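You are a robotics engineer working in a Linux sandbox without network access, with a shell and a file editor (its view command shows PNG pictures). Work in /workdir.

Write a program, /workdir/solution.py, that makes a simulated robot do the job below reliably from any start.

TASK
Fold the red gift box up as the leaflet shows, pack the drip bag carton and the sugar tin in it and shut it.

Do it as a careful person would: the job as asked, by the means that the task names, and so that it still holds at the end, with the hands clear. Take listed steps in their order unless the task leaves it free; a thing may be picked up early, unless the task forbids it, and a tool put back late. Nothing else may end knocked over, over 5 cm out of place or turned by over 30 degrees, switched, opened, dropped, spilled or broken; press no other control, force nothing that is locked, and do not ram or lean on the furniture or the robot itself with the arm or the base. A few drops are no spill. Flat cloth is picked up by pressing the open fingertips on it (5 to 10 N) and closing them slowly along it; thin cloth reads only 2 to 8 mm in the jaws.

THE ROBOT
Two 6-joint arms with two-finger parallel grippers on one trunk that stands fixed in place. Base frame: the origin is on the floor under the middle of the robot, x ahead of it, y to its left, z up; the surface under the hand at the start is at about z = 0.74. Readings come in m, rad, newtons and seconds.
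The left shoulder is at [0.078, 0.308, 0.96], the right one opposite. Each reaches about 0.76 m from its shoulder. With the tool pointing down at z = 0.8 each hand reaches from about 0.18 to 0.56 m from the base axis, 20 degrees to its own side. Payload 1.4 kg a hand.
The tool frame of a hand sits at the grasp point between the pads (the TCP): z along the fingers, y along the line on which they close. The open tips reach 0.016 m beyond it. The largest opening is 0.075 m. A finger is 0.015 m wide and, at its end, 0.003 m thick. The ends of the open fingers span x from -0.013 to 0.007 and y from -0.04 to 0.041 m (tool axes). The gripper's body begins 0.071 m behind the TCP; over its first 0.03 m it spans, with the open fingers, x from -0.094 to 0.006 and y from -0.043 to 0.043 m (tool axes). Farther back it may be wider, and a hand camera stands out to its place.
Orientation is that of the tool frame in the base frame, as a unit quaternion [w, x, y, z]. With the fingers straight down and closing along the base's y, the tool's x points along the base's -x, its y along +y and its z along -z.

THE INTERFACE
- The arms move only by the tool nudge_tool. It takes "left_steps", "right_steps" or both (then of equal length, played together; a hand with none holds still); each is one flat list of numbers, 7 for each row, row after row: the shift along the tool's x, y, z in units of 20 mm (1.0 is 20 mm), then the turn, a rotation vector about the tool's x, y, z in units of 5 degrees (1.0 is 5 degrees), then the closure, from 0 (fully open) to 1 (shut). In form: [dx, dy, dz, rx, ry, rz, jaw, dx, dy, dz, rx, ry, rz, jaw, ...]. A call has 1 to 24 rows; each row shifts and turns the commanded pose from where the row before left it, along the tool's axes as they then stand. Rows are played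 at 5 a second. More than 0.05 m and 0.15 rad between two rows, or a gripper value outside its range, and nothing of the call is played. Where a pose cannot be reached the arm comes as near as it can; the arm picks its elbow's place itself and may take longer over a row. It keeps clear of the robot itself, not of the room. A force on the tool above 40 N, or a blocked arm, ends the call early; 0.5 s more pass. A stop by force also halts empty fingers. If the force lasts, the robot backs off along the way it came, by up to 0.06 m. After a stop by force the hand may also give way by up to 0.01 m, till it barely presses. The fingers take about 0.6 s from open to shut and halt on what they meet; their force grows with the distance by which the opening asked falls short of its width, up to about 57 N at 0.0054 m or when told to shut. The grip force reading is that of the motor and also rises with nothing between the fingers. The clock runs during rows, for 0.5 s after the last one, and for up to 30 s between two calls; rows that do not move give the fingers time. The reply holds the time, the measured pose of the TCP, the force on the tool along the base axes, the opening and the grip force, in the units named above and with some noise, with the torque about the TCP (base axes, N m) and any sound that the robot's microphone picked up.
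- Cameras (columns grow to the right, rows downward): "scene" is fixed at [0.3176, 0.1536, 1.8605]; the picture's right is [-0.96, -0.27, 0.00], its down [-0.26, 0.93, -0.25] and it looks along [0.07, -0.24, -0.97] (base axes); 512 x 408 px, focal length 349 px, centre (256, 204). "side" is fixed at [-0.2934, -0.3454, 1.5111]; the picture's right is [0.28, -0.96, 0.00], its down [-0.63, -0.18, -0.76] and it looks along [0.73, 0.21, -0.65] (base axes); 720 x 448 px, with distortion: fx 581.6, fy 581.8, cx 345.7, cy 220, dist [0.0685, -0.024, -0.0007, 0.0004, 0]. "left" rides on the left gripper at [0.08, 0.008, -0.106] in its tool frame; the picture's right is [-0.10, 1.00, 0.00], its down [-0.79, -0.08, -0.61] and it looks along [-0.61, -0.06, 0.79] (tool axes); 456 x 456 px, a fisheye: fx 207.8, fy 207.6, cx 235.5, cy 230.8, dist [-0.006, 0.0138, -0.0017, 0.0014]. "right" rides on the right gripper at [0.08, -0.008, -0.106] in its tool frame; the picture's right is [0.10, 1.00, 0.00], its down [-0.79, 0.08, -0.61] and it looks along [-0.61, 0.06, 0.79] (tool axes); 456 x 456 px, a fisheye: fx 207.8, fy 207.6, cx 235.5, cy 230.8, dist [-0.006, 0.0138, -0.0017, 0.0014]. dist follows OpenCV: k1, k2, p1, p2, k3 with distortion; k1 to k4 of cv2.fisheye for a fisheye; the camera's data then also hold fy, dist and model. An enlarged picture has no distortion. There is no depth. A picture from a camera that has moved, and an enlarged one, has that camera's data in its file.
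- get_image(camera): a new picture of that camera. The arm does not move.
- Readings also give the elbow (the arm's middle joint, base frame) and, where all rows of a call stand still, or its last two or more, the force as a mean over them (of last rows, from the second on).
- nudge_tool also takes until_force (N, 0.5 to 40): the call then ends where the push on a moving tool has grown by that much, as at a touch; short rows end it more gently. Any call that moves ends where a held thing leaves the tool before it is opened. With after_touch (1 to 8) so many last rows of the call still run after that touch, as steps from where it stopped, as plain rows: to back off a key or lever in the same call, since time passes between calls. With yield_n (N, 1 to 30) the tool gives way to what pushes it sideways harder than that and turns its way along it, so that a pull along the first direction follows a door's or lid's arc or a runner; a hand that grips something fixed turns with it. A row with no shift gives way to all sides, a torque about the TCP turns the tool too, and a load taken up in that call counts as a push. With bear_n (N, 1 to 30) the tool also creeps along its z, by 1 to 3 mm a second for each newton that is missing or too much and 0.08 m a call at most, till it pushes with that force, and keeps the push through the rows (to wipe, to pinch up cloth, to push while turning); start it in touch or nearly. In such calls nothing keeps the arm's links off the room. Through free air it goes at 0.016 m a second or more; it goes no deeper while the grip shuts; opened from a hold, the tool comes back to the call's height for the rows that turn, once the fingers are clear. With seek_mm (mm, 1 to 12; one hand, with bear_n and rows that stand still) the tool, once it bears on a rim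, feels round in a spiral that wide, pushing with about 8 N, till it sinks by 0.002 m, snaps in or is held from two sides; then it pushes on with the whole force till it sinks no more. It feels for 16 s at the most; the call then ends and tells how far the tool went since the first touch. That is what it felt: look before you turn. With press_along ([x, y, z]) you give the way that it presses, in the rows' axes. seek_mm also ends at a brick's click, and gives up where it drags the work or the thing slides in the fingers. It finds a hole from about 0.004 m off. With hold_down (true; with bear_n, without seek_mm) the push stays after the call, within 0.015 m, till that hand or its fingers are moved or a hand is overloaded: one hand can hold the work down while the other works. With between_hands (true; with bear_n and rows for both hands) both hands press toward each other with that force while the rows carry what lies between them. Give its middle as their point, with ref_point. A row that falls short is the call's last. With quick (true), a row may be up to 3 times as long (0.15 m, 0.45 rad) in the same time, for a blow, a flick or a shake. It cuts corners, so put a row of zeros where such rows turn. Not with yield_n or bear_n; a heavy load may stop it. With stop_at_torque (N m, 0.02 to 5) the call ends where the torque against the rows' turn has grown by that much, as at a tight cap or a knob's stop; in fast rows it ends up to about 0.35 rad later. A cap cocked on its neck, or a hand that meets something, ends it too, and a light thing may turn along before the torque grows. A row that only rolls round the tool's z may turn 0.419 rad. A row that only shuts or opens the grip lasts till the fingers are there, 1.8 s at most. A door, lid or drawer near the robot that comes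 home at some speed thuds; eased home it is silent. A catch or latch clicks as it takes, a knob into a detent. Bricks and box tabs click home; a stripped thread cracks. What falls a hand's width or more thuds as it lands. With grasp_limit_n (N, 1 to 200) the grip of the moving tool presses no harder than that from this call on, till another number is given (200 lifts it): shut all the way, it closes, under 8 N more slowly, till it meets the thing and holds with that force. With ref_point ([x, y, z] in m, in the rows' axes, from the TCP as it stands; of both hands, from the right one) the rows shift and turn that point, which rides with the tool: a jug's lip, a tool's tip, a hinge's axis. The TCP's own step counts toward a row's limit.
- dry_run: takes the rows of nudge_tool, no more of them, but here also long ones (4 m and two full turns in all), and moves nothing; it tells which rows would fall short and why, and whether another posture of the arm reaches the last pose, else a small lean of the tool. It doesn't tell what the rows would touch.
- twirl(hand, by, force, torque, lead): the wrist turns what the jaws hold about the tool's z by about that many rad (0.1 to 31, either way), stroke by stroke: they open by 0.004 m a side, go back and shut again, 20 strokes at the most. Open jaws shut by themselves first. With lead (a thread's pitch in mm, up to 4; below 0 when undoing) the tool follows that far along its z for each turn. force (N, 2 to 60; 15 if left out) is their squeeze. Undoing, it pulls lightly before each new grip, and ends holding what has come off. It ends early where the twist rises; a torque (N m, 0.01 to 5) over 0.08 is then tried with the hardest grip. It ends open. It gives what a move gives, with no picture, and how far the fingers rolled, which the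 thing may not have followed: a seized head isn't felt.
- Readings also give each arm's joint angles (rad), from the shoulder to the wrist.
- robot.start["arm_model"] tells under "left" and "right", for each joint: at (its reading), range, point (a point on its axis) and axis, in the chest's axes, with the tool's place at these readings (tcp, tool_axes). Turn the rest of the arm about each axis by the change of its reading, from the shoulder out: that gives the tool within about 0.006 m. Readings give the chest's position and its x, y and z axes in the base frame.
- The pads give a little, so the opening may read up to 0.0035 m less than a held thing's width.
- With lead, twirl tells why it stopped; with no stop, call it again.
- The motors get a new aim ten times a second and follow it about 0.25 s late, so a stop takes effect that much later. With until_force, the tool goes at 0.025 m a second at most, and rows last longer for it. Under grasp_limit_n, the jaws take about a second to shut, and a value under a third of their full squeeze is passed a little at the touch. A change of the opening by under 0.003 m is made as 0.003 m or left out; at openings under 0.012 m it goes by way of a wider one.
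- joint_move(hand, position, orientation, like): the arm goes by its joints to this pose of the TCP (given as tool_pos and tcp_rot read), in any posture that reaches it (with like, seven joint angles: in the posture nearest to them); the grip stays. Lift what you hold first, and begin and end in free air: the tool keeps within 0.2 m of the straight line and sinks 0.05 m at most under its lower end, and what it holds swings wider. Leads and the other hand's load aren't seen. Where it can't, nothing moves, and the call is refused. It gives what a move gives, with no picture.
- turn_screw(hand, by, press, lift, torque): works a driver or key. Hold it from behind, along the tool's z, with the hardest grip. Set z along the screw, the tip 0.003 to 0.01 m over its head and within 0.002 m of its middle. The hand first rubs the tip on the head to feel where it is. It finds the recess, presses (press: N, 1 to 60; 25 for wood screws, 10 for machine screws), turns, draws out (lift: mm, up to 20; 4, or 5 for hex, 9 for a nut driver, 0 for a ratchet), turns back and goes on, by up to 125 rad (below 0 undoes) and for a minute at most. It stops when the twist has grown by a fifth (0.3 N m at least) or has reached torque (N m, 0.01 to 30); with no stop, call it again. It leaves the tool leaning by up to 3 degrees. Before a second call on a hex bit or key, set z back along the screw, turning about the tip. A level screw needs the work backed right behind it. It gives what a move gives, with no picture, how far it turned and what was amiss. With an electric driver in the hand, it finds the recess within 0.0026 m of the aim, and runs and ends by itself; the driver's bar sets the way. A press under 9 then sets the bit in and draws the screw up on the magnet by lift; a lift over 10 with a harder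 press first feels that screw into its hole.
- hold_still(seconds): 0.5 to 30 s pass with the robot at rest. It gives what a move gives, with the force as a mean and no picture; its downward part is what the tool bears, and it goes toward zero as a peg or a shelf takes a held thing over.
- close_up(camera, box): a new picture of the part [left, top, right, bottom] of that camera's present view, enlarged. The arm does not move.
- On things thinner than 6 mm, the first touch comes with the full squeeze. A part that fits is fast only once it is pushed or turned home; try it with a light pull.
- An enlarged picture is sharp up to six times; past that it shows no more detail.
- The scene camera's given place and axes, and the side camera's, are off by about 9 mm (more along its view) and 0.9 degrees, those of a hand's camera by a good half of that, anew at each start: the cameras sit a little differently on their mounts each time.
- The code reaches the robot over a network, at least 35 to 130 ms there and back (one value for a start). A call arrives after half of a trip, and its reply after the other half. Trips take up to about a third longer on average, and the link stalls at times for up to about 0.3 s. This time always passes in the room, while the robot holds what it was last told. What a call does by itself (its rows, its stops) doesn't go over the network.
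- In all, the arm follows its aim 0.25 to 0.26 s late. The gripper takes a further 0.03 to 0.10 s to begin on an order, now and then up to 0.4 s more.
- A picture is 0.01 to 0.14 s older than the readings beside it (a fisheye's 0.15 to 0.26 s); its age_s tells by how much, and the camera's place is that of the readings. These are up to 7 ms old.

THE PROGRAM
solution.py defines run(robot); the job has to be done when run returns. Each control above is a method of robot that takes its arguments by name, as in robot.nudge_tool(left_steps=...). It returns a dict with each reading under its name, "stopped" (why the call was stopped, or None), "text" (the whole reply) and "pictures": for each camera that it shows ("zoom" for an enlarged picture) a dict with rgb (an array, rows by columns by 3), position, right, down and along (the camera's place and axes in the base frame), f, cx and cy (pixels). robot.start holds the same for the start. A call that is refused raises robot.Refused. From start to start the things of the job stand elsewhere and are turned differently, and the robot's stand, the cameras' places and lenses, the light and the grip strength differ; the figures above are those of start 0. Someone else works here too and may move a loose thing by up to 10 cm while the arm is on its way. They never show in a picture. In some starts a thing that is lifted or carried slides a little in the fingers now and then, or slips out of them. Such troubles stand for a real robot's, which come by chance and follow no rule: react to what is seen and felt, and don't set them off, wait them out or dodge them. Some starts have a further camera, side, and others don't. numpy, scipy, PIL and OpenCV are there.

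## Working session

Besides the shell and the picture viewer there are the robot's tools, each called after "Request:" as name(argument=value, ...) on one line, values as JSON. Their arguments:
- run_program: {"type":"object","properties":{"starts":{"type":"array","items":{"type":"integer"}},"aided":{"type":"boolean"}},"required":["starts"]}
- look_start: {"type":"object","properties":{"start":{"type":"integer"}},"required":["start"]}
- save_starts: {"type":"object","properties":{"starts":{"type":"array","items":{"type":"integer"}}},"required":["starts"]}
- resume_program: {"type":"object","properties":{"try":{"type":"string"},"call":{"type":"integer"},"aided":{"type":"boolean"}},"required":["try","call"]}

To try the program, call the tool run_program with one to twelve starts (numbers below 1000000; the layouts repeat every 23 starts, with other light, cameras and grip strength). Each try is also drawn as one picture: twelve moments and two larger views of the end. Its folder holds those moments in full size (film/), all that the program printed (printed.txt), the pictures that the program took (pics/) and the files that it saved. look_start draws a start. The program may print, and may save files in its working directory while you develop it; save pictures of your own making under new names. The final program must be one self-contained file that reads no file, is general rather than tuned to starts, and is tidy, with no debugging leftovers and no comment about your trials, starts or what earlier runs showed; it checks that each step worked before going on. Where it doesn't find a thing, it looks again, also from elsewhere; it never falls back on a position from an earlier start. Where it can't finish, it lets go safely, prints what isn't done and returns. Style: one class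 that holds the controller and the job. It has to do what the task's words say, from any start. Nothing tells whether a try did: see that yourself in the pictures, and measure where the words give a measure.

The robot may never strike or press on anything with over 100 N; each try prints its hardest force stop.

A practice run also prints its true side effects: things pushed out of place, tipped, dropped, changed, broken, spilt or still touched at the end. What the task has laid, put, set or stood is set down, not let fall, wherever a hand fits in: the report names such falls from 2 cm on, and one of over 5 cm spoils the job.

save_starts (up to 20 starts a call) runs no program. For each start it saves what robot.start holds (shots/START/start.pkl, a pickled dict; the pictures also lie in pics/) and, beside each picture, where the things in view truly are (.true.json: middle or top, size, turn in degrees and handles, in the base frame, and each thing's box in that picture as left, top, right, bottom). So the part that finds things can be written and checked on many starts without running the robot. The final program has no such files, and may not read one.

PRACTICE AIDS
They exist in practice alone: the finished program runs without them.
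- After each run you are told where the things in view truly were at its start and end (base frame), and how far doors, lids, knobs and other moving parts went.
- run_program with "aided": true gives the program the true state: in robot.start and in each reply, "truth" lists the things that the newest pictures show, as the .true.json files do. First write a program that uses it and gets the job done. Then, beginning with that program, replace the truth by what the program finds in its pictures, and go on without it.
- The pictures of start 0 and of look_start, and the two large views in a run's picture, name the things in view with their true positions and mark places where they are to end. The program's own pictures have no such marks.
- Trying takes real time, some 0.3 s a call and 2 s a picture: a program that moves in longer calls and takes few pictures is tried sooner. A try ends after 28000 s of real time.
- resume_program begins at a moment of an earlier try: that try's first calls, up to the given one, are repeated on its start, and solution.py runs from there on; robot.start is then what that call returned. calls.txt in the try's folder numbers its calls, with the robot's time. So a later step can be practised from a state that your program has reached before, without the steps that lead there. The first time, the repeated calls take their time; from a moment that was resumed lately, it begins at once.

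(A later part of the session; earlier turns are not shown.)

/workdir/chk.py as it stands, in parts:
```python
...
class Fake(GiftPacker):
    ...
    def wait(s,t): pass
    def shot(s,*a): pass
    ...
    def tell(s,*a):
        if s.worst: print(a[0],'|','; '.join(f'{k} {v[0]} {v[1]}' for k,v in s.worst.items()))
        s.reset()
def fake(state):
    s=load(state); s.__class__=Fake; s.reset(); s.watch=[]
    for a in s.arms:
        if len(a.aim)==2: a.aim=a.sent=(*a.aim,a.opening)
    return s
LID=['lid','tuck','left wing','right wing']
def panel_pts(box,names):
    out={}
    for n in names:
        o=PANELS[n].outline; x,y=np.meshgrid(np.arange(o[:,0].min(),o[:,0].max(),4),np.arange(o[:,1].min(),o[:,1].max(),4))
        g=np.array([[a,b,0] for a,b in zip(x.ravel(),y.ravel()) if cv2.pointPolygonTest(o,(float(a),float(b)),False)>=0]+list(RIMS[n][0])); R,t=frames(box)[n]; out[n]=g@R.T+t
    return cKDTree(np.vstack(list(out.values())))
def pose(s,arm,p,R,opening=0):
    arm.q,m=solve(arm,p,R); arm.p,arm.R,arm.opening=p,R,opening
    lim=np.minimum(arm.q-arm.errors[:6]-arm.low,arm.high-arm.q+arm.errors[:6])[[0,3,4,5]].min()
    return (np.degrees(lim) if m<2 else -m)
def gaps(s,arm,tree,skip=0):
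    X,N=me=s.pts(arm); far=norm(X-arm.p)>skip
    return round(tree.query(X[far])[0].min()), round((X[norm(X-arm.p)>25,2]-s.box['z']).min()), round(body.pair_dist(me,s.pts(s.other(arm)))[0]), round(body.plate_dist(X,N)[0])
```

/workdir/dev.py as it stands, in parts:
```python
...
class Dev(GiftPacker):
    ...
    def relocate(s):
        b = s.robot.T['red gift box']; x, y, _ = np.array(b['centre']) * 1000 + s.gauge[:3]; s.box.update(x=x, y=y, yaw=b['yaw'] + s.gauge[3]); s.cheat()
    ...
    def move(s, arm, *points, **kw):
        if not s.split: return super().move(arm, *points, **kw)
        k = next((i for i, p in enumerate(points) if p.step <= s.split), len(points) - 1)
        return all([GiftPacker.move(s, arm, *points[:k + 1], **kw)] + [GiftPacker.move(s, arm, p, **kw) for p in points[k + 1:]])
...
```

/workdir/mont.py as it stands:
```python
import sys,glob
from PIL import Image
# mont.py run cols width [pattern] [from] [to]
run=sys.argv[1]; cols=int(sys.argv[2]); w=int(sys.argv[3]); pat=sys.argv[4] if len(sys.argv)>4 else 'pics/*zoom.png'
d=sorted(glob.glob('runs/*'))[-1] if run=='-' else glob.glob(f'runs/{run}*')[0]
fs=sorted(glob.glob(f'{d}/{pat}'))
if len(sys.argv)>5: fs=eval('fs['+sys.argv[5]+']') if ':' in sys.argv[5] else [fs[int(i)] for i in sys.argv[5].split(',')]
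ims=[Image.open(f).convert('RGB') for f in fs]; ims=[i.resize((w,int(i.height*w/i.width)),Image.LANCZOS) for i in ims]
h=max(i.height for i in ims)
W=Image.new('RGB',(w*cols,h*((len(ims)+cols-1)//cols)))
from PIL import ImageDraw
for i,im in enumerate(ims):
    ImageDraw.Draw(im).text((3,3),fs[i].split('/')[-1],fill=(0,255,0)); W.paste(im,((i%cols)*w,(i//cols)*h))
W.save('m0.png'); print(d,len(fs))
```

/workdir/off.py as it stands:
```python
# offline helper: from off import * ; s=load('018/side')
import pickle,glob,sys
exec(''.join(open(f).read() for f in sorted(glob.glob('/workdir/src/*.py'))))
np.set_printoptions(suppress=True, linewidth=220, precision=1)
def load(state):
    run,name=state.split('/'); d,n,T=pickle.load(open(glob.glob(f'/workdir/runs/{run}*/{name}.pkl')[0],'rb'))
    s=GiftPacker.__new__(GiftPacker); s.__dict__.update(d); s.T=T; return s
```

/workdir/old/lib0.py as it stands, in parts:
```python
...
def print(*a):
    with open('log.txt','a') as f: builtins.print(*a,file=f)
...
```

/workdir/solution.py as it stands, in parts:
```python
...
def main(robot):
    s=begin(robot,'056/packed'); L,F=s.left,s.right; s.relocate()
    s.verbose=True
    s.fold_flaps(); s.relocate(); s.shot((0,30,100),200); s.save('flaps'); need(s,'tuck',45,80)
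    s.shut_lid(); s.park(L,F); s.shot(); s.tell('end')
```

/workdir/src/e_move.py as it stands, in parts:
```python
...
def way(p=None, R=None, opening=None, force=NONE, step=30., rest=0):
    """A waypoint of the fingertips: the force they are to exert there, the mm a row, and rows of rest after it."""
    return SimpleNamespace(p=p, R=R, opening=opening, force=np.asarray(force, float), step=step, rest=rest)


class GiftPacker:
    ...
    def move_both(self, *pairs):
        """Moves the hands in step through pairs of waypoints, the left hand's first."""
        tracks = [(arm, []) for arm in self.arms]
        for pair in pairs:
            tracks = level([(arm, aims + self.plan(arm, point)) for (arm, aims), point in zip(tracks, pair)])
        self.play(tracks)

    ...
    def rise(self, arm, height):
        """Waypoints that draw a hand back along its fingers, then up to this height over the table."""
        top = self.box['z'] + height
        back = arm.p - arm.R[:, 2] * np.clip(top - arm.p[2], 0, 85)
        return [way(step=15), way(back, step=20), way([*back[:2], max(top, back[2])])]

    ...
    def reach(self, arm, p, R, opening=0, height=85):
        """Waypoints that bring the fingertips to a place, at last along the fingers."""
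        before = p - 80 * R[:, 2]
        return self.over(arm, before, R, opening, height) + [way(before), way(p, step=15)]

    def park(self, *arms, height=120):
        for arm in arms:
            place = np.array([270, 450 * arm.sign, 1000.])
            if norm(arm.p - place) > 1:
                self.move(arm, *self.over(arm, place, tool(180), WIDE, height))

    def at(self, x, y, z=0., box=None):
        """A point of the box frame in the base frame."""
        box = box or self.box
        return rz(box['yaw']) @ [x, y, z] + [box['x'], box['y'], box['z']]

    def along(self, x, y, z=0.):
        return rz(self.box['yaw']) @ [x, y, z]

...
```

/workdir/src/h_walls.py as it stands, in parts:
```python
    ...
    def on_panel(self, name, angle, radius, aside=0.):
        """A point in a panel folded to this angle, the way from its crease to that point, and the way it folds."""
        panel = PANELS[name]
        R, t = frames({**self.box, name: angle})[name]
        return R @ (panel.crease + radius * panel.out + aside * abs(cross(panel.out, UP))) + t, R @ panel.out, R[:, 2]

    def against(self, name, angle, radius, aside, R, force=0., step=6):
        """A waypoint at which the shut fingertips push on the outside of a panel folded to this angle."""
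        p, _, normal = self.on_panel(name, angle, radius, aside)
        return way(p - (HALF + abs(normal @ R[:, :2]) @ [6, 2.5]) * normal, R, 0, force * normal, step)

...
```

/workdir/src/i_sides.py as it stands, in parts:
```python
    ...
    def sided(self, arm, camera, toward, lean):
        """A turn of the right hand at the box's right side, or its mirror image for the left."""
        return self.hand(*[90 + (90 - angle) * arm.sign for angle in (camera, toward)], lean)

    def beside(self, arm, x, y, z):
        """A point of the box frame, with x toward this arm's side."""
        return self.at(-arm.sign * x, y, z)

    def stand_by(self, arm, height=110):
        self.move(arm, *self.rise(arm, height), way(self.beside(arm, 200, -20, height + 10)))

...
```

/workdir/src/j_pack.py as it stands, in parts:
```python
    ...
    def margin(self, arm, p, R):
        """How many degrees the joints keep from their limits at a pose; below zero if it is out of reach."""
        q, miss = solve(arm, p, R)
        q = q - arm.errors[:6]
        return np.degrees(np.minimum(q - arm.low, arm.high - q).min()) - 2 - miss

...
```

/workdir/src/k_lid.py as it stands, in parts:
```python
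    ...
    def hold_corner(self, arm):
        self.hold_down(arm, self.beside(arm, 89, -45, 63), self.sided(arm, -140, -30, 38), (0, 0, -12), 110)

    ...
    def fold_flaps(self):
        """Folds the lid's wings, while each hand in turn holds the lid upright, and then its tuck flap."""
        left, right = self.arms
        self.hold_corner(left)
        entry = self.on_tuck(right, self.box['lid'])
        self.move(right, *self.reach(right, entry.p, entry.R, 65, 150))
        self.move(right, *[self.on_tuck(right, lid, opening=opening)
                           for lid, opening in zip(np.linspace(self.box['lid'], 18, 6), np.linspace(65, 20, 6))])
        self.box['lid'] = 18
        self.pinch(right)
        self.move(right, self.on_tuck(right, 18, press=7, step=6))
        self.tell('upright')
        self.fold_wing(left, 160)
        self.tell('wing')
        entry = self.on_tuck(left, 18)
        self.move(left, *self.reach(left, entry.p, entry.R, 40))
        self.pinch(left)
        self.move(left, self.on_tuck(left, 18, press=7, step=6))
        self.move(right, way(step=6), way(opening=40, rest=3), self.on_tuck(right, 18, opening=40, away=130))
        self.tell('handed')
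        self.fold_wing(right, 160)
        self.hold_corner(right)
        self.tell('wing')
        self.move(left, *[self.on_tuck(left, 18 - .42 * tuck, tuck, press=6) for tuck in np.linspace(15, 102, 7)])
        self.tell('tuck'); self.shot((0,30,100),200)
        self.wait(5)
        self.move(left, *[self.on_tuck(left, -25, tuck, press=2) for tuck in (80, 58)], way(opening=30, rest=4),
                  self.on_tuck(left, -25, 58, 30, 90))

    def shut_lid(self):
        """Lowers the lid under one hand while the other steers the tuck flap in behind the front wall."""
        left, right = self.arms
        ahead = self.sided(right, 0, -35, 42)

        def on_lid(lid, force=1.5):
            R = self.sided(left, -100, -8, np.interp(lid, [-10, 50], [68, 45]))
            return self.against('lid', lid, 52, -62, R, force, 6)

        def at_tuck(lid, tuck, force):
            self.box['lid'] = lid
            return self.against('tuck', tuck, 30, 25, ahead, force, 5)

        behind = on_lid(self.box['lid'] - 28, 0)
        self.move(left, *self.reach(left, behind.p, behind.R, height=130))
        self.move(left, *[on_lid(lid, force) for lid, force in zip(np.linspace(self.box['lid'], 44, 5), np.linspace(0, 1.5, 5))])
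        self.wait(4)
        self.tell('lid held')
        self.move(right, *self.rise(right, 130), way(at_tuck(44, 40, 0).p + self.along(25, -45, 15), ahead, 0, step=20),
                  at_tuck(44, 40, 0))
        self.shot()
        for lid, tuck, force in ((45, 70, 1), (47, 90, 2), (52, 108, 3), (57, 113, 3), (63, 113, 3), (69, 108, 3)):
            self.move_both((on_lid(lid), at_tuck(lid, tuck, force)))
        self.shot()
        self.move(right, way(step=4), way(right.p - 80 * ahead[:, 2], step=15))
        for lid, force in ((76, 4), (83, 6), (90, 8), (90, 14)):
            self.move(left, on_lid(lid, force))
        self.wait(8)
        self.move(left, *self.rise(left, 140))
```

Request:
resume_program(try="056_start1", call=322, aided=true)

```text
start 1: the program ran to its end; ended at 1093 s after 37 calls; force stops 0; side effects: none; picture: runs/057_start1/film.png
truly, at the start (base frame, m): red gift box middle [0.446, -0.007, 0.747], turned -59.0 degrees; drip bag carton middle [0.507, 0.315, 0.754], turned -146.0 degrees; red gift box inside top [0.45, -0.005, 0.748], turned -59.0 degrees; sugar tin middle [0.461, -0.354, 0.754], turned -160.0 degrees; red gift box left inner wall middle [0.348, 0.154, 0.747], turned to 0.0 degrees (shut 90.0, open 0.0); red gift box left wall top middle [0.365, 0.127, 0.747], turned to 0.0 degrees (shut 90.0, open 0.0)
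truly, at the end (base frame, m): red gift box middle [0.506, 0.01, 0.747], turned -88.0 degrees; drip bag carton middle [0.504, 0.007, 0.757], turned 93.0 degrees; red gift box inside top [0.51, 0.011, 0.748], turned -88.0 degrees; sugar tin middle [0.505, 0.006, 0.775], turned -88.0 degrees; red gift box left lid wing middle [0.509, 0.091, 0.838], turned to 95.1 degrees (shut 90.0, open 0.0); red gift box tuck flap middle [0.487, 0.01, 0.914], turned to -1.3 degrees (shut 90.0, open 0.0); red gift box right front ear middle [0.48, -0.081, 0.775], turned to 89.5 degrees (shut 90.0, open 0.0); red gift box left wall top middle [0.502, 0.1, 0.805], turned to 92.9 degrees (shut 90.0, open 0.0); red gift box front wall middle [0.452, 0.008, 0.776], turned to 89.7 degrees (shut 90.0, open 0.0); red gift box lid middle [0.53, 0.011, 0.849], turned to 33.1 degrees (shut 90.0, open 0.0); red gift box right outer wall middle [0.51, -0.083, 0.776], turned to 89.5 degrees (shut 90.0, open 0.0); red gift box right inner wall middle [0.51, -0.076, 0.777], turned to 90.7 degrees (shut 90.0, open 0.0); red gift box right wall top middle [0.51, -0.08, 0.806], turned to 88.6 degrees (shut 90.0, open 0.0); red gift box left front ear middle [0.472, 0.099, 0.775], turned to 89.5 degrees (shut 90.0, open 0.0); red gift box left outer wall middle [0.502, 0.104, 0.776], turned to 89.5 degrees (shut 90.0, open 0.0); red gift box left inner wall middle [0.503, 0.097, 0.776], turned to 86.4 degrees (shut 90.0, open 0.0)
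truly, parts that move: red gift box left inner wall turns from 90 (shut) to 0 (open) degrees: 0 at the start, 0 to 106.8 on the way, 86.4 at the end; red gift box left wall top turns from 90 (shut) to 0 (open) degrees: 0 at the start, 0 to 98.5 on the way, 92.9 at the end; red gift box right inner wall turns from 90 (shut) to 0 (open) degrees: 5 at the start, 4.8 to 105.2 on the way, 90.7 at the end; red gift box left front ear turns from 90 (shut) to 0 (open) degrees: 93.7 at the start, 89.4 to 93.7 on the way, 89.5 at the end; red gift box right wall top turns from 90 (shut) to 0 (open) degrees: 16.2 at the start, 15.7 to 97.9 on the way, 88.6 at the end; red gift box left back ear turns from 90 (shut) to 0 (open) degrees: 90.3 at the start, 89.4 to 90.3 on the way, 89.5 at the end; red gift box front wall turns from 90 (shut) to 0 (open) degrees: 85.8 at the start, 85.2 to 89.7 on the way, 89.7 at the end; red gift box back wall turns from 90 (shut) to 0 (open) degrees: 92.5 at the start, 87.9 to 92.5 on the way, 90.7 at the end
```

```bash
cd /workdir && ./L | sed -n '/handed/,$p'; python mont.py - 3 500
```

```text
[343] handed 
[344] r [200 -20 120] e[2 0 -4] F[0 -1 0] o40 dbox [0 4 0 1 0] 
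[346] r [115 66 128] e[-4 -2 -1] F[1 0 0] o0 
[348] r [60 8 109] e[-6 4 10] F[0 0 1] o0 dbox [0 5 0 1 0] RW=141
[349] r [49 21 113] e[-2 6 6] F[2 -2 2] o0 dbox [0 7 0 2 0] RW=159 tuck=2
[349] overfolded -11 2 
[351] r [99 4 108] e[0 0 -2] F[0 0 0] o0 RW=93
[352] r [200 -20 160] e[4 3 2] F[-1 0 -1] o0 
[353] r [89 -45 63] e[-3 -4 -4] F[3 -1 -8] o0 
[353] wing 
[354] l [-45 80 158] e[11 -31 -42] F[0 2 -2] o2 dbox [14 103 0 -5 0] lid=62 tuck=4
[354] tuck 
[357] l [-125 67 205] e[-1 0 3] F[0 0 0] o30 dbox [0 99 0 0 0] lid=33 tuck=-1
[358] SAVED flaps t=1093 real 536 dbox [0 0 0 0 0] 
Traceback (most recent call last):
 File "solution.py", line 1233, in run
 File "solution.py", line 1241, in main
 File "solution.py", line 1237, in need
<run_path>.Trouble: tuck=-1.3

runs/057_start1 4
```

View /workdir/m0.png

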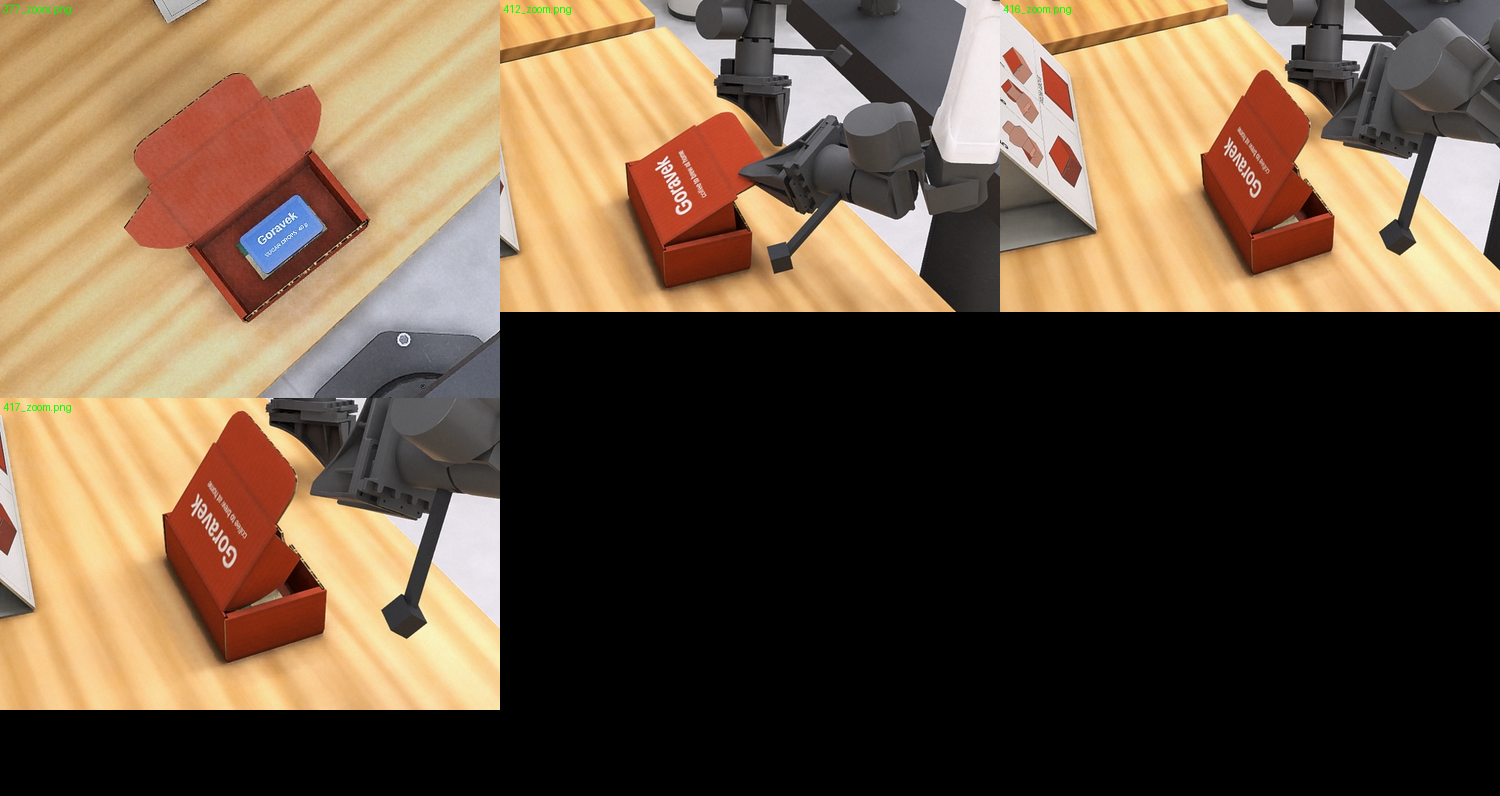

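```bash
cd /workdir && python - <<'E'
p='/workdir/src/k_lid.py'; t=open(p).read()
t=t.replace('''self.beside(arm, 89, -45, 63), self.sided(arm, -140, -30, 38), (0, 0, -12), 110)''','''self.beside(arm, 92, -32, 62), self.sided(arm, -152, -62, 42), (0, 0, -14), 110)''')
t=t.replace(", 18, 6)",", 9, 6)").replace("= 18","= 9").replace("right, 18","right, 9").replace("left, 18 - .42","left, 9 - .33").replace("left, 18","left, 9")
open(p,'w').write(t)
E
cat > t.py <<'E'
from chk import *
s=fake('056/packed'); s.watch=[]
s.fold_flaps(); s.tell('flaps'); s.box.update(lid=-5,tuck=58); s.box['left wing']=s.box['right wing']=92
s.shut_lid(); s.tell('shut')
s.hold_corner(s.right); s.park(s.left); print(s.margin(s.right,s.right.p,s.right.R))
for lid in (-25,0,20,44,50):
    s.box['lid']=lid; print(lid,gaps(s,s.right,panel_pts(s.box,LID)))
E
python t.py; grep -n "18" src/k_lid.py
```

```text
22.469771592425428
-25 (70, 71, 80, 56)
0 (53, 71, 80, 56)
20 (34, 71, 80, 56)
44 (12, 71, 80, 56)
50 (7, 71, 80, 56)
```

```bash
cd /workdir && sed -n '/^def main/,$p' solution.py > main.tmp; ./mk - < main.tmp; cat mk
```

```text
#!/bin/bash
# ./mk -> final solution; ./mk - <<E (dev main) -> dev solution
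cd /workdir
if [ -z "$1" ]; then cat src/*.py > solution.py; else cat src/*.py dev.py > solution.py; cat "$1" >> solution.py; fi
python -m py_compile solution.py
```

Request:
resume_program(try="056_start1", call=322, aided=true)

```text
start 1: the program ran to its end; ended at 1100 s after 39 calls; force stops 0; side effects: none; picture: runs/058_start1/film.png
truly, at the start (base frame, m): red gift box middle [0.446, -0.007, 0.747], turned -59.0 degrees; drip bag carton middle [0.507, 0.315, 0.754], turned -146.0 degrees; red gift box inside top [0.45, -0.005, 0.748], turned -59.0 degrees; sugar tin middle [0.461, -0.354, 0.754], turned -160.0 degrees; red gift box left inner wall middle [0.348, 0.154, 0.747], turned to 0.0 degrees (shut 90.0, open 0.0); red gift box left wall top middle [0.365, 0.127, 0.747], turned to 0.0 degrees (shut 90.0, open 0.0)
truly, at the end (base frame, m): red gift box middle [0.498, 0.008, 0.747], turned -87.0 degrees; drip bag carton middle [0.489, 0.005, 0.757], turned 93.0 degrees; red gift box inside top [0.502, 0.009, 0.748], turned -87.0 degrees; sugar tin middle [0.491, 0.004, 0.775], turned -88.0 degrees; red gift box left lid wing middle [0.514, 0.09, 0.852], turned to 92.7 degrees (shut 90.0, open 0.0); red gift box tuck flap middle [0.514, 0.009, 0.93], turned to 13.8 degrees (shut 90.0, open 0.0); red gift box left wall top middle [0.494, 0.098, 0.805], turned to 92.9 degrees (shut 90.0, open 0.0); red gift box right front ear middle [0.472, -0.083, 0.775], turned to 89.5 degrees (shut 90.0, open 0.0); red gift box lid middle [0.539, 0.01, 0.857], turned to 13.0 degrees (shut 90.0, open 0.0); red gift box left outer wall middle [0.493, 0.102, 0.776], turned to 89.5 degrees (shut 90.0, open 0.0); red gift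 box left inner wall middle [0.494, 0.095, 0.776], turned to 86.4 degrees (shut 90.0, open 0.0); red gift box front wall middle [0.444, 0.006, 0.776], turned to 89.5 degrees (shut 90.0, open 0.0); red gift box right outer wall middle [0.503, -0.085, 0.776], turned to 89.5 degrees (shut 90.0, open 0.0); red gift box right inner wall middle [0.502, -0.078, 0.776], turned to 84.3 degrees (shut 90.0, open 0.0); red gift box right wall top middle [0.502, -0.082, 0.805], turned to 95.0 degrees (shut 90.0, open 0.0); red gift box back wall middle [0.552, 0.011, 0.776], turned to 90.8 degrees (shut 90.0, open 0.0)
truly, parts that move: red gift box left inner wall turns from 90 (shut) to 0 (open) degrees: 0 at the start, 0 to 86.4 on the way, 86.4 at the end; red gift box left wall top turns from 90 (shut) to 0 (open) degrees: 0 at the start, 0 to 93.2 on the way, 92.9 at the end; red gift box left lid wing turns from 90 (shut) to 0 (open) degrees: 1.2 at the start, 1.1 to 158.6 on the way, 92.7 at the end; red gift box right wall top turns from 90 (shut) to 0 (open) degrees: 88.6 at the start, 88.6 to 95.4 on the way, 95 at the end; red gift box left outer wall turns from 90 (shut) to 0 (open) degrees: 89.5 at the start, 89.5 to 90.4 on the way, 89.5 at the end; red gift box front wall turns from 90 (shut) to 0 (open) degrees: 89.4 at the start, 89.4 to 89.5 on the way, 89.5 at the end; red gift box lid turns from 90 (shut) to 0 (open) degrees: -36.9 at the start, -36.9 to 43.3 on the way, 13 at the end; red gift box tuck flap turns from 90 (shut) to 0 (open) degrees: -1.2 at the start, -3.3 to 39.1 on the way, 13.8 at the end
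```

```bash
cd /workdir && ./L | sed -n '/upright/,$p'; python mont.py - 3 500 'pics/*zoom.png' 1:
```

```text
[330] upright 
[331] l [-200 -20 120] e[-1 3 0] F[0 0 0] o0 dbox [-2 1 0 -4 0] lid=4
[334] l [-115 77 125] e[1 -2 0] F[0 0 0] o0 
[336] l [-60 16 116] e[5 4 8] F[0 0 1] o0 dbox [-3 1 0 -4 0] LW=137 tuck=4
[337] l [-49 30 118] e[1 7 8] F[0 0 1] o0 dbox [-3 2 0 -5 0] LW=159
[337] overfolded -11 2 
[339] l [-99 12 115] e[1 -1 -1] F[-1 0 0] o0 LW=93
[340] l [-200 -20 160] e[-3 3 3] F[2 2 -1] o0 
[340] wing 
[342] l [-45 37 183] e[2 -4 -4] F[-1 0 1] o41 
[343] l [-45 37 183] e[1 -1 -4] F[-1 -1 1] o3 dbox [1 7 0 0 0] lid=10 tuck=-1
[344] l [-45 37 183] e[0 -1 -4] F[-1 1 -6] o3 
[345] r [160 19 240] e[0 1 -1] F[0 0 0] o40 dbox [4 14 0 4 0] lid=11 tuck=-3
[345] handed 
[346] r [200 -20 120] e[0 1 -5] F[1 -1 1] o40 
[348] r [115 77 125] e[-2 -1 -4] F[1 0 0] o0 dbox [3 15 0 4 0] 
[350] r [60 16 116] e[-9 6 15] F[1 -1 1] o0 dbox [2 15 0 4 0] RW=34
[351] r [49 30 118] e[-3 11 14] F[2 -3 1] o0 
[351] overfolded -19 2 
[353] r [99 12 115] e[1 2 -1] F[0 0 0] o0 dbox [2 15 0 5 0] 
[354] r [200 -20 160] e[3 1 2] F[-2 1 -1] o0 
[355] r [92 -32 62] e[40 -69 -64] F[2 -2 3] o0 
[355] wing 
[356] l [-45 80 158] e[14 -22 -9] F[0 2 -6] o2 dbox [17 77 0 -5 0] lid=35 RI=84 RT=95 RW=24 tuck=39
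[356] tuck 
[359] l [-125 67 205] e[0 0 2] F[0 0 0] o30 dbox [1 91 0 1 0] lid=13 tuck=14
[360] SAVED flaps t=1100 real 243 dbox [0 0 0 0 0] 
Traceback (most recent call last):
 File "solution.py", line 1233, in run
 File "solution.py", line 1241, in main
 File "solution.py", line 1237, in need
<run_path>.Trouble: tuck=13.8

runs/058_start1 3
```

View /workdir/m0.png

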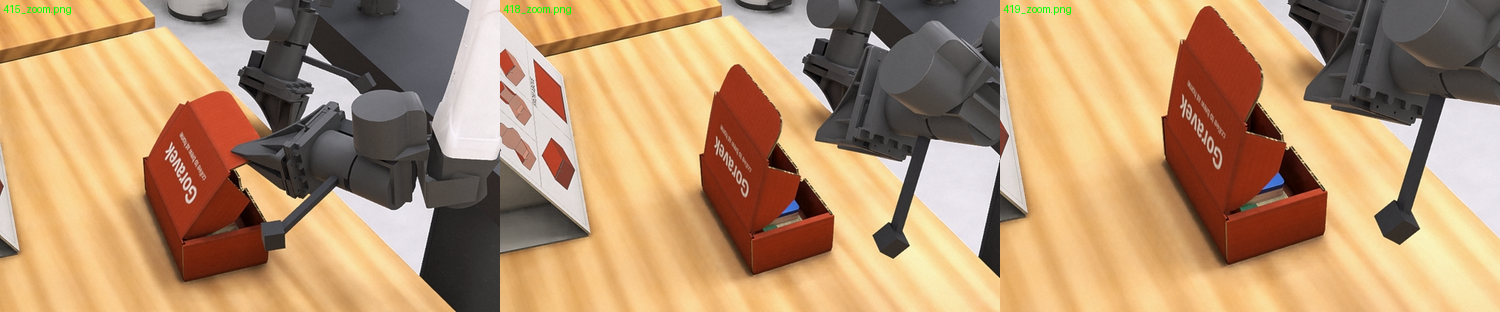

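```bash
cd /workdir && python - <<'E'
p='/workdir/src/k_lid.py'; t=open(p).read()
t=t.replace("92, -32, 62","91, -26, 62")
t=t.replace(", 9, 6)",", 18, 6)").replace("= 9\n","= 18\n").replace("right, 9,","right, 18,").replace("left, 9 - .33","left, 18 - .42").replace("left, 9,","left, 18,").replace("left, 9)","left, 18)")
open(p,'w').write(t)
E
grep -c 18 src/k_lid.py; ./mk - < main.tmp
```

```text
7
```

Request:
resume_program(try="056_start1", call=322, aided=true)

```text
start 1: the program ran to its end; ended at 1173 s after 64 calls; force stops 0; side effects: none; picture: runs/059_start1/film.png
truly, at the start (base frame, m): red gift box middle [0.446, -0.007, 0.747], turned -59.0 degrees; drip bag carton middle [0.507, 0.315, 0.754], turned -146.0 degrees; red gift box inside top [0.45, -0.005, 0.748], turned -59.0 degrees; sugar tin middle [0.461, -0.354, 0.754], turned -160.0 degrees; red gift box left inner wall middle [0.348, 0.154, 0.747], turned to 0.0 degrees (shut 90.0, open 0.0); red gift box left wall top middle [0.365, 0.127, 0.747], turned to 0.0 degrees (shut 90.0, open 0.0)
truly, at the end (base frame, m): red gift box middle [0.374, 0.004, 0.747], turned -68.0 degrees; drip bag carton middle [0.375, 0.001, 0.757], turned 112.0 degrees; red gift box inside top [0.378, 0.005, 0.748], turned -68.0 degrees; sugar tin middle [0.377, 0.0, 0.775], turned -69.0 degrees; red gift box left lid wing middle [0.368, 0.088, 0.856], turned to 94.5 degrees (shut 90.0, open 0.0); red gift box left wall top middle [0.339, 0.087, 0.805], turned to 92.9 degrees (shut 90.0, open 0.0); red gift box left back ear middle [0.367, 0.098, 0.774], turned to 89.5 degrees (shut 90.0, open 0.0); red gift box left outer wall middle [0.338, 0.09, 0.776], turned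 to 89.5 degrees (shut 90.0, open 0.0); red gift box right wall top middle [0.408, -0.08, 0.806], turned to 89.1 degrees (shut 90.0, open 0.0); red gift box left inner wall middle [0.341, 0.083, 0.776], turned to 86.4 degrees (shut 90.0, open 0.0); red gift box right lid wing middle [0.43, -0.061, 0.856], turned to 91.4 degrees (shut 90.0, open 0.0)
truly, parts that move: red gift box left inner wall turns from 90 (shut) to 0 (open) degrees: 0 at the start, 0 to 86.4 on the way, 86.4 at the end; red gift box left wall top turns from 90 (shut) to 0 (open) degrees: 0 at the start, 0 to 92.9 on the way, 92.9 at the end; red gift box left lid wing turns from 90 (shut) to 0 (open) degrees: 1.2 at the start, 1.1 to 161.6 on the way, 94.5 at the end; red gift box right wall top turns from 90 (shut) to 0 (open) degrees: 88.6 at the start, 88.6 to 89.1 on the way, 89.1 at the end; red gift box left outer wall turns from 90 (shut) to 0 (open) degrees: 89.5 at the start, 89.5 to 90.4 on the way, 89.5 at the end; red gift box front wall turns from 90 (shut) to 0 (open) degrees: 89.4 at the start, 89.4 to 89.5 on the way, 89.5 at the end; red gift box lid turns from 90 (shut) to 0 (open) degrees: -36.9 at the start, -36.9 to 22.5 on the way, 4.5 at the end; red gift box tuck flap turns from 90 (shut) to 0 (open) degrees: -1.2 at the start, -1.2 to 90 on the way, 45.4 at the end
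```

```bash
cd /workdir && ./L | sed -n '/handed/,$p'; python mont.py - 3 500 'pics/*zoom.png' 1:
```

```text
[345] handed 
[346] r [200 -20 120] e[1 1 -3] F[0 -1 0] o40 
[348] r [115 66 128] e[0 0 -3] F[0 0 0] o0 dbox [0 6 0 1 0] 
[350] r [60 8 109] e[-5 4 10] F[-1 1 1] o0 RW=140
[351] r [49 21 113] e[-1 7 6] F[2 -3 2] o0 dbox [0 8 0 2 0] RW=157
[351] overfolded -11 2 
[353] r [99 4 108] e[1 2 -1] F[0 0 0] o0 dbox [-1 8 0 2 0] RW=92
[354] r [200 -20 160] e[0 -1 2] F[0 0 0] o0 
[355] r [91 -26 62] e[-3 -2 -2] F[3 -3 -10] o0 
[355] wing 
[356] l [-45 80 158] e[6 -7 8] F[1 1 -7] o2 dbox [2 15 0 -2 0] back=88 lid=-9 tuck=90
[356] tuck 
[359] l [-125 67 205] e[1 1 4] F[0 -1 0] o30 back=89 lid=-4 tuck=45
[360] SAVED flaps t=1101 real 256 dbox [0 0 0 0 0] 
[362] l [-62 89 99] e[4 -3 0] F[-2 -1 0] o0 
[363] l [-62 24 102] e[-1 3 0] F[0 -2 -1] o0 dbox [-4 -10 0 6 0] lid=22
[364] lid held 
[366] r [25 -46 145] e[0 0 -2] F[1 -1 1] o0 dbox [-4 -22 0 11 0] back=91 lid=9
[368] l [-62 24 101] e[-1 -7 -5] F[0 0 0] o0 r [25 -48 126] e[4 -2 -8] F[2 -2 2] o0 dbox [-4 -25 0 12 0] 
[369] l [-62 22 100] e[-2 -7 -8] F[0 0 1] o0 r [25 -46 113] e[5 3 -5] F[1 -1 2] o0 dbox [-4 -27 0 13 0] 
[370] l [-62 18 97] e[-2 -5 -6] F[0 0 0] o0 r [25 -42 98] e[4 12 2] F[2 -2 2] o0 dbox [-4 -29 0 14 0] 
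[371] l [-62 15 93] e[-1 -3 -7] F[-1 -1 0] o0 r [25 -43 89] e[3 17 6] F[1 -2 2] o0 dbox [-3 -31 0 15 0] lid=8
[372] l [-62 11 88] e[0 -4 -7] F[-1 -1 1] o0 r [25 -45 78] e[1 18 8] F[1 -2 2] o0 dbox [-3 -34 0 16 0] 
[373] l [-62 8 83] e[-1 -3 -7] F[-1 -1 0] o0 r [25 -49 68] e[3 20 9] F[1 -1 2] o0 dbox [-2 -36 0 17 0] lid=6
[375] r [69 -80 128] e[0 1 -2] F[1 -2 2] o0 
[376] l [-62 6 77] e[-6 -11 -19] F[-1 -1 1] o0 dbox [0 -44 0 20 0] lid=5
[377] l [-62 4 70] e[-12 -15 -30] F[-1 -1 1] o0 dbox [1 -47 0 22 0] 
[378] l [-62 3 63] e[-15 -16 -37] F[-1 0 1] o0 
[379] l [-62 3 63] e[-31 -24 -61] F[-1 -1 2] o0 dbox [1 -48 0 22 0] 
[381] l [-116 -5 140] e[-2 1 4] F[1 0 -1] o0 
[383] l [-447 -147 252] e[1 -1 0] F[0 0 0] o73 
[385] r [453 -148 252] e[1 -1 -3] F[0 0 2] o75 
[386] end 
runs/059_start1 5
```

View /workdir/m0.png

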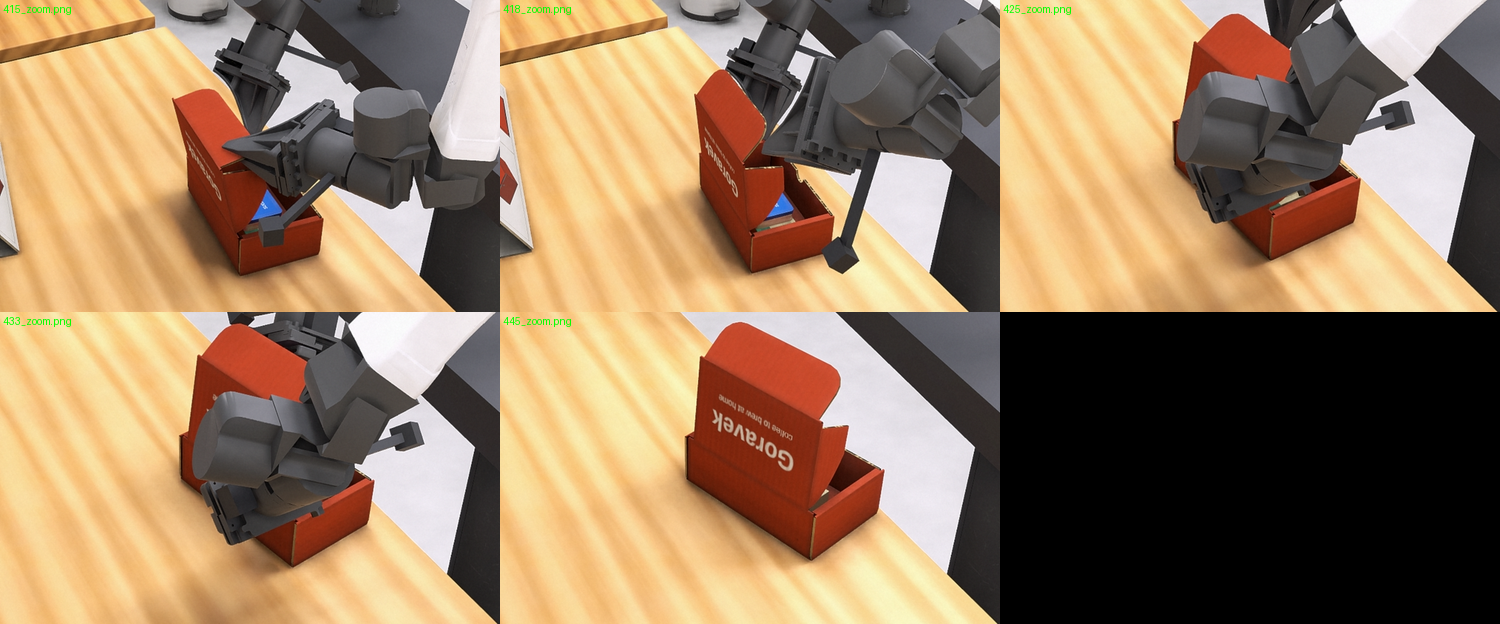

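```bash
cd /workdir
python - <<'E'
p='/workdir/src/k_lid.py'; t=open(p).read()
i=t.index("    def shut_lid")
t=t[:i]+'''    def shut_lid(self):
        """Lowers the lid between both hands, of which one steers the tuck flap in behind the front wall."""
        left, right = self.arms

        def on_lid(lid, force, away=0.):
            point = self.against('lid', lid, 36, -12, self.sided(left, -75, 0, 42), force)
            point.p = point.p - away * self.on_panel('lid', lid, 0)[2]
            return point

        def at_tuck(lid, tuck, force):
            self.box['lid'] = lid
            R = self.sided(right, -25, np.interp(lid + tuck, [60, 160], [-12, -48]), 48)
            return self.against('tuck', tuck, 25, 4, R, force)

        lid, tuck = self.box['lid'], self.box['tuck']
        above = at_tuck(lid, tuck, 0)
        self.move(right, *self.reach(right, above.p - 20 * self.on_panel('tuck', tuck, 0)[2], above.R, height=150), above,
                  *[at_tuck(*step) for step in np.linspace((lid, tuck + 8, 1), (42, 78, 1.6), 6)[1:]])
        self.tell('lid held')
        self.move(left, *self.reach(left, on_lid(42, 0, 14).p, on_lid(42, 0).R, height=150), on_lid(42, 0))
        self.shot()
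        for lid, tuck, force in ((44, 90, 2.5), (48, 102, 3.5), (53, 111, 4), (60, 111, 4), (66, 109, 4), (72, 105, 3.5)):
            self.move_both((on_lid(lid, force), at_tuck(lid, tuck, force)))
        self.shot()
        self.move(right, way(step=4), way(right.p + self.along(10, -20, 15), step=10), way(self.at(10, -55, 130), step=15))
        top = self.sided(right, -25, -35, 35)
        for lid, force in ((62, 0), (74, 1), (80, 4), (86, 6), (90, 8), (90, 12)):
            self.move(right, self.against('lid', lid, 92, 10, top, force))
        self.move(left, *self.rise(left, 140))
        self.wait(8)
        self.move(right, *self.rise(right, 140))
'''
t=t.replace("np.linspace(15, 102, 7)","np.linspace(15, 110, 7)").replace("18 - .42 * tuck","18 - .37 * tuck").replace("self.tell('tuck'); self.shot((0,30,100),200)","self.tell('tuck')")
t=t.replace("        self.hold_corner(right)\n","        self.relocate()\n        self.hold_corner(right)\n")
open(p,'w').write(t)
E
cat > t.py <<'E'
from chk import *
s=fake('056/packed'); s.watch=[]; s.relocate=lambda:0
s.fold_flaps(); s.tell('flaps'); s.box.update(lid=-5,tuck=58); s.box['left wing']=s.box['right wing']=92
s.stand_by(s.right); s.stand_by(s.left,200)
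s.shut_lid(); s.tell('shut')
L,R=s.arms
for lid,tuck in((42,78),(60,111)):
    s.box.update(lid=lid,tuck=tuck); tree=panel_pts(s.box,LID)
    w=s.against('tuck',tuck,25,4,s.sided(R,-25,np.interp(lid+tuck,[60,160],[-12,-48]),48)); m=pose(s,R,w.p,w.R)
    w=s.against('lid',lid,36,-12,s.sided(L,-75,0,42)); print(m,pose(s,L,w.p,w.R),gaps(s,L,tree,25),gaps(s,R,tree,25))
E
python t.py
```

```text
75.45997589945623 52.180080226711134 (13, 103, 73, 165) (20, 132, 72, 111)
70.07711161217854 52.34132678013253 (16, 95, 64, 155) (10, 95, 63, 90)
```

```bash
cd /workdir && sed -i "s/need(s,'tuck',45,80)/need(s,'tuck',40,80)/" main.tmp; ./mk - < main.tmp
```

```text
(no output)
```

Request:
resume_program(try="056_start1", call=322, aided=true)

```text
start 1: the program ran to its end; ended at 1174 s after 66 calls; force stops 0; side effects: none; picture: runs/060_start1/film.png
truly, at the start (base frame, m): red gift box middle [0.446, -0.007, 0.747], turned -59.0 degrees; drip bag carton middle [0.507, 0.315, 0.754], turned -146.0 degrees; red gift box inside top [0.45, -0.005, 0.748], turned -59.0 degrees; sugar tin middle [0.461, -0.354, 0.754], turned -160.0 degrees; red gift box left inner wall middle [0.348, 0.154, 0.747], turned to 0.0 degrees (shut 90.0, open 0.0); red gift box left wall top middle [0.365, 0.127, 0.747], turned to 0.0 degrees (shut 90.0, open 0.0)
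truly, at the end (base frame, m): red gift box middle [0.451, 0.016, 0.747], turned -85.0 degrees; drip bag carton middle [0.447, 0.013, 0.757], turned 96.0 degrees; red gift box inside top [0.455, 0.016, 0.748], turned -85.0 degrees; sugar tin middle [0.447, 0.011, 0.775], turned -85.0 degrees; red gift box left lid wing middle [0.447, 0.096, 0.83], turned to 95.6 degrees (shut 90.0, open 0.0); red gift box left wall top middle [0.443, 0.106, 0.805], turned to 92.8 degrees (shut 90.0, open 0.0)
truly, parts that move: red gift box left inner wall turns from 90 (shut) to 0 (open) degrees: 0 at the start, 0 to 86.5 on the way, 86.5 at the end; red gift box left wall top turns from 90 (shut) to 0 (open) degrees: 0 at the start, 0 to 92.9 on the way, 92.8 at the end; red gift box left lid wing turns from 90 (shut) to 0 (open) degrees: 1.2 at the start, 1.1 to 163.4 on the way, 95.6 at the end; red gift box right wall top turns from 90 (shut) to 0 (open) degrees: 88.6 at the start, 88.6 to 88.7 on the way, 88.7 at the end; red gift box left outer wall turns from 90 (shut) to 0 (open) degrees: 89.5 at the start, 89.5 to 90.4 on the way, 89.5 at the end; red gift box front wall turns from 90 (shut) to 0 (open) degrees: 89.4 at the start, 89.4 to 89.5 on the way, 89.5 at the end; red gift box lid turns from 90 (shut) to 0 (open) degrees: -36.9 at the start, -36.9 to 77.9 on the way, 43 at the end; red gift box tuck flap turns from 90 (shut) to 0 (open) degrees: -1.2 at the start, -1.2 to 97.9 on the way, 56.5 at the end
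```

```bash
cd /workdir && ./L | sed -n '/handed/,$p'; python mont.py - 2 600 'pics/*zoom.png' 1:
```

```text
[345] handed 
[346] r [200 -20 120] e[1 0 -4] F[0 -1 0] o40 dbox [0 4 0 1 0] 
[348] r [115 66 128] e[-1 -1 -4] F[0 0 0] o0 dbox [0 5 0 1 0] 
[350] r [60 8 109] e[-4 4 10] F[-1 1 1] o0 RW=139
[351] r [49 21 113] e[-1 6 6] F[2 -2 2] o0 dbox [-1 7 0 2 0] RW=158
[351] overfolded -11 2 
[353] r [99 4 108] e[1 2 -1] F[-1 1 0] o0 RW=93
[354] r [200 -20 160] e[0 -1 1] F[0 -1 0] o0 
[355] r [91 -26 62] e[-3 -1 -1] F[2 -2 -11] o0 dbox [0 0 0 0 0] 
[355] wing 
 IK MISS 356 (6, 'left', [480.0, 55.0, 905.0], [0.36, 0.69, 2.49, -1.53, 0.9, -1.56])
[356] l [-45 74 157] e[7 -11 7] F[3 3 -7] o2 dbox [1 5 0 -3 0] back=87 lid=-8 tuck=98
[356] tuck 
[358] l [-125 65 205] e[1 -1 0] F[-1 -1 0] o30 dbox [1 4 0 -3 0] back=89 lid=-4 tuck=46
[359] SAVED flaps t=1102 real 252 dbox [0 0 0 0 0] 
[363] r [4 -39 130] e[-2 6 8] F[0 0 -2] o0 back=91 lid=40 tuck=66
[363] lid held 
[366] l [-12 36 91] e[3 -1 -1] F[-1 0 1] o0 
[368] l [-12 35 90] e[1 -5 -2] F[-1 -2 -1] o0 r [4 -39 122] e[-2 -3 -2] F[1 1 -1] o0 lid=49 tuck=75
[369] l [-12 33 89] e[0 -6 -3] F[0 -2 -1] o0 r [4 -38 111] e[0 -5 -5] F[1 3 -1] o0 dbox [1 4 0 2 0] lid=56 tuck=80
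[370] l [-12 30 86] e[1 -4 -2] F[0 -2 -2] o0 r [4 -38 100] e[4 -1 -4] F[0 3 0] o0 dbox [1 13 0 5 0] lid=62 tuck=77
[371] l [-12 27 83] e[0 0 -1] F[-1 -2 -2] o0 r [4 -43 88] e[4 4 -1] F[-1 3 0] o0 dbox [0 15 0 6 0] lid=66 tuck=76
[372] l [-12 25 80] e[0 0 -1] F[-1 -2 -2] o0 r [4 -47 78] e[3 7 1] F[0 1 1] o0 dbox [-1 16 0 6 0] lid=71 tuck=74
[373] l [-12 22 76] e[-1 2 -1] F[0 -2 -2] o0 r [4 -50 68] e[4 9 5] F[-1 3 -1] o0 lid=75 tuck=70
[375] r [10 -55 130] e[-1 2 2] F[0 0 0] o0 dbox [-1 16 0 7 0] lid=76 tuck=56
[376] r [10 -23 109] e[0 -2 -1] F[0 0 0] o0 
[377] r [10 -32 91] e[3 -8 -9] F[1 -1 2] o0 
[378] r [10 -35 82] e[13 -22 -22] F[1 -1 1] o0 
[379] r [10 -37 72] e[18 -28 -29] F[1 -1 2] o0 lid=78 tuck=59
[380] r [10 -37 65] e[29 -35 -39] F[1 -1 3] o0 tuck=58
[381] r [10 -37 65] e[44 -50 -52] F[1 -1 3] o0 tuck=56
[382] l [-55 22 140] e[1 -1 2] F[0 0 0] o0 lid=67 tuck=59
[384] r [45 -62 140] e[0 1 0] F[0 0 0] o0 dbox [-9 33 0 4 0] back=90 lid=43 tuck=56
[385] l [-449 -135 252] e[-3 0 2] F[0 0 -1] o75 
[387] r [451 -152 252] e[1 -1 -1] F[0 0 1] o75 
[388] end 
runs/060_start1 4
```

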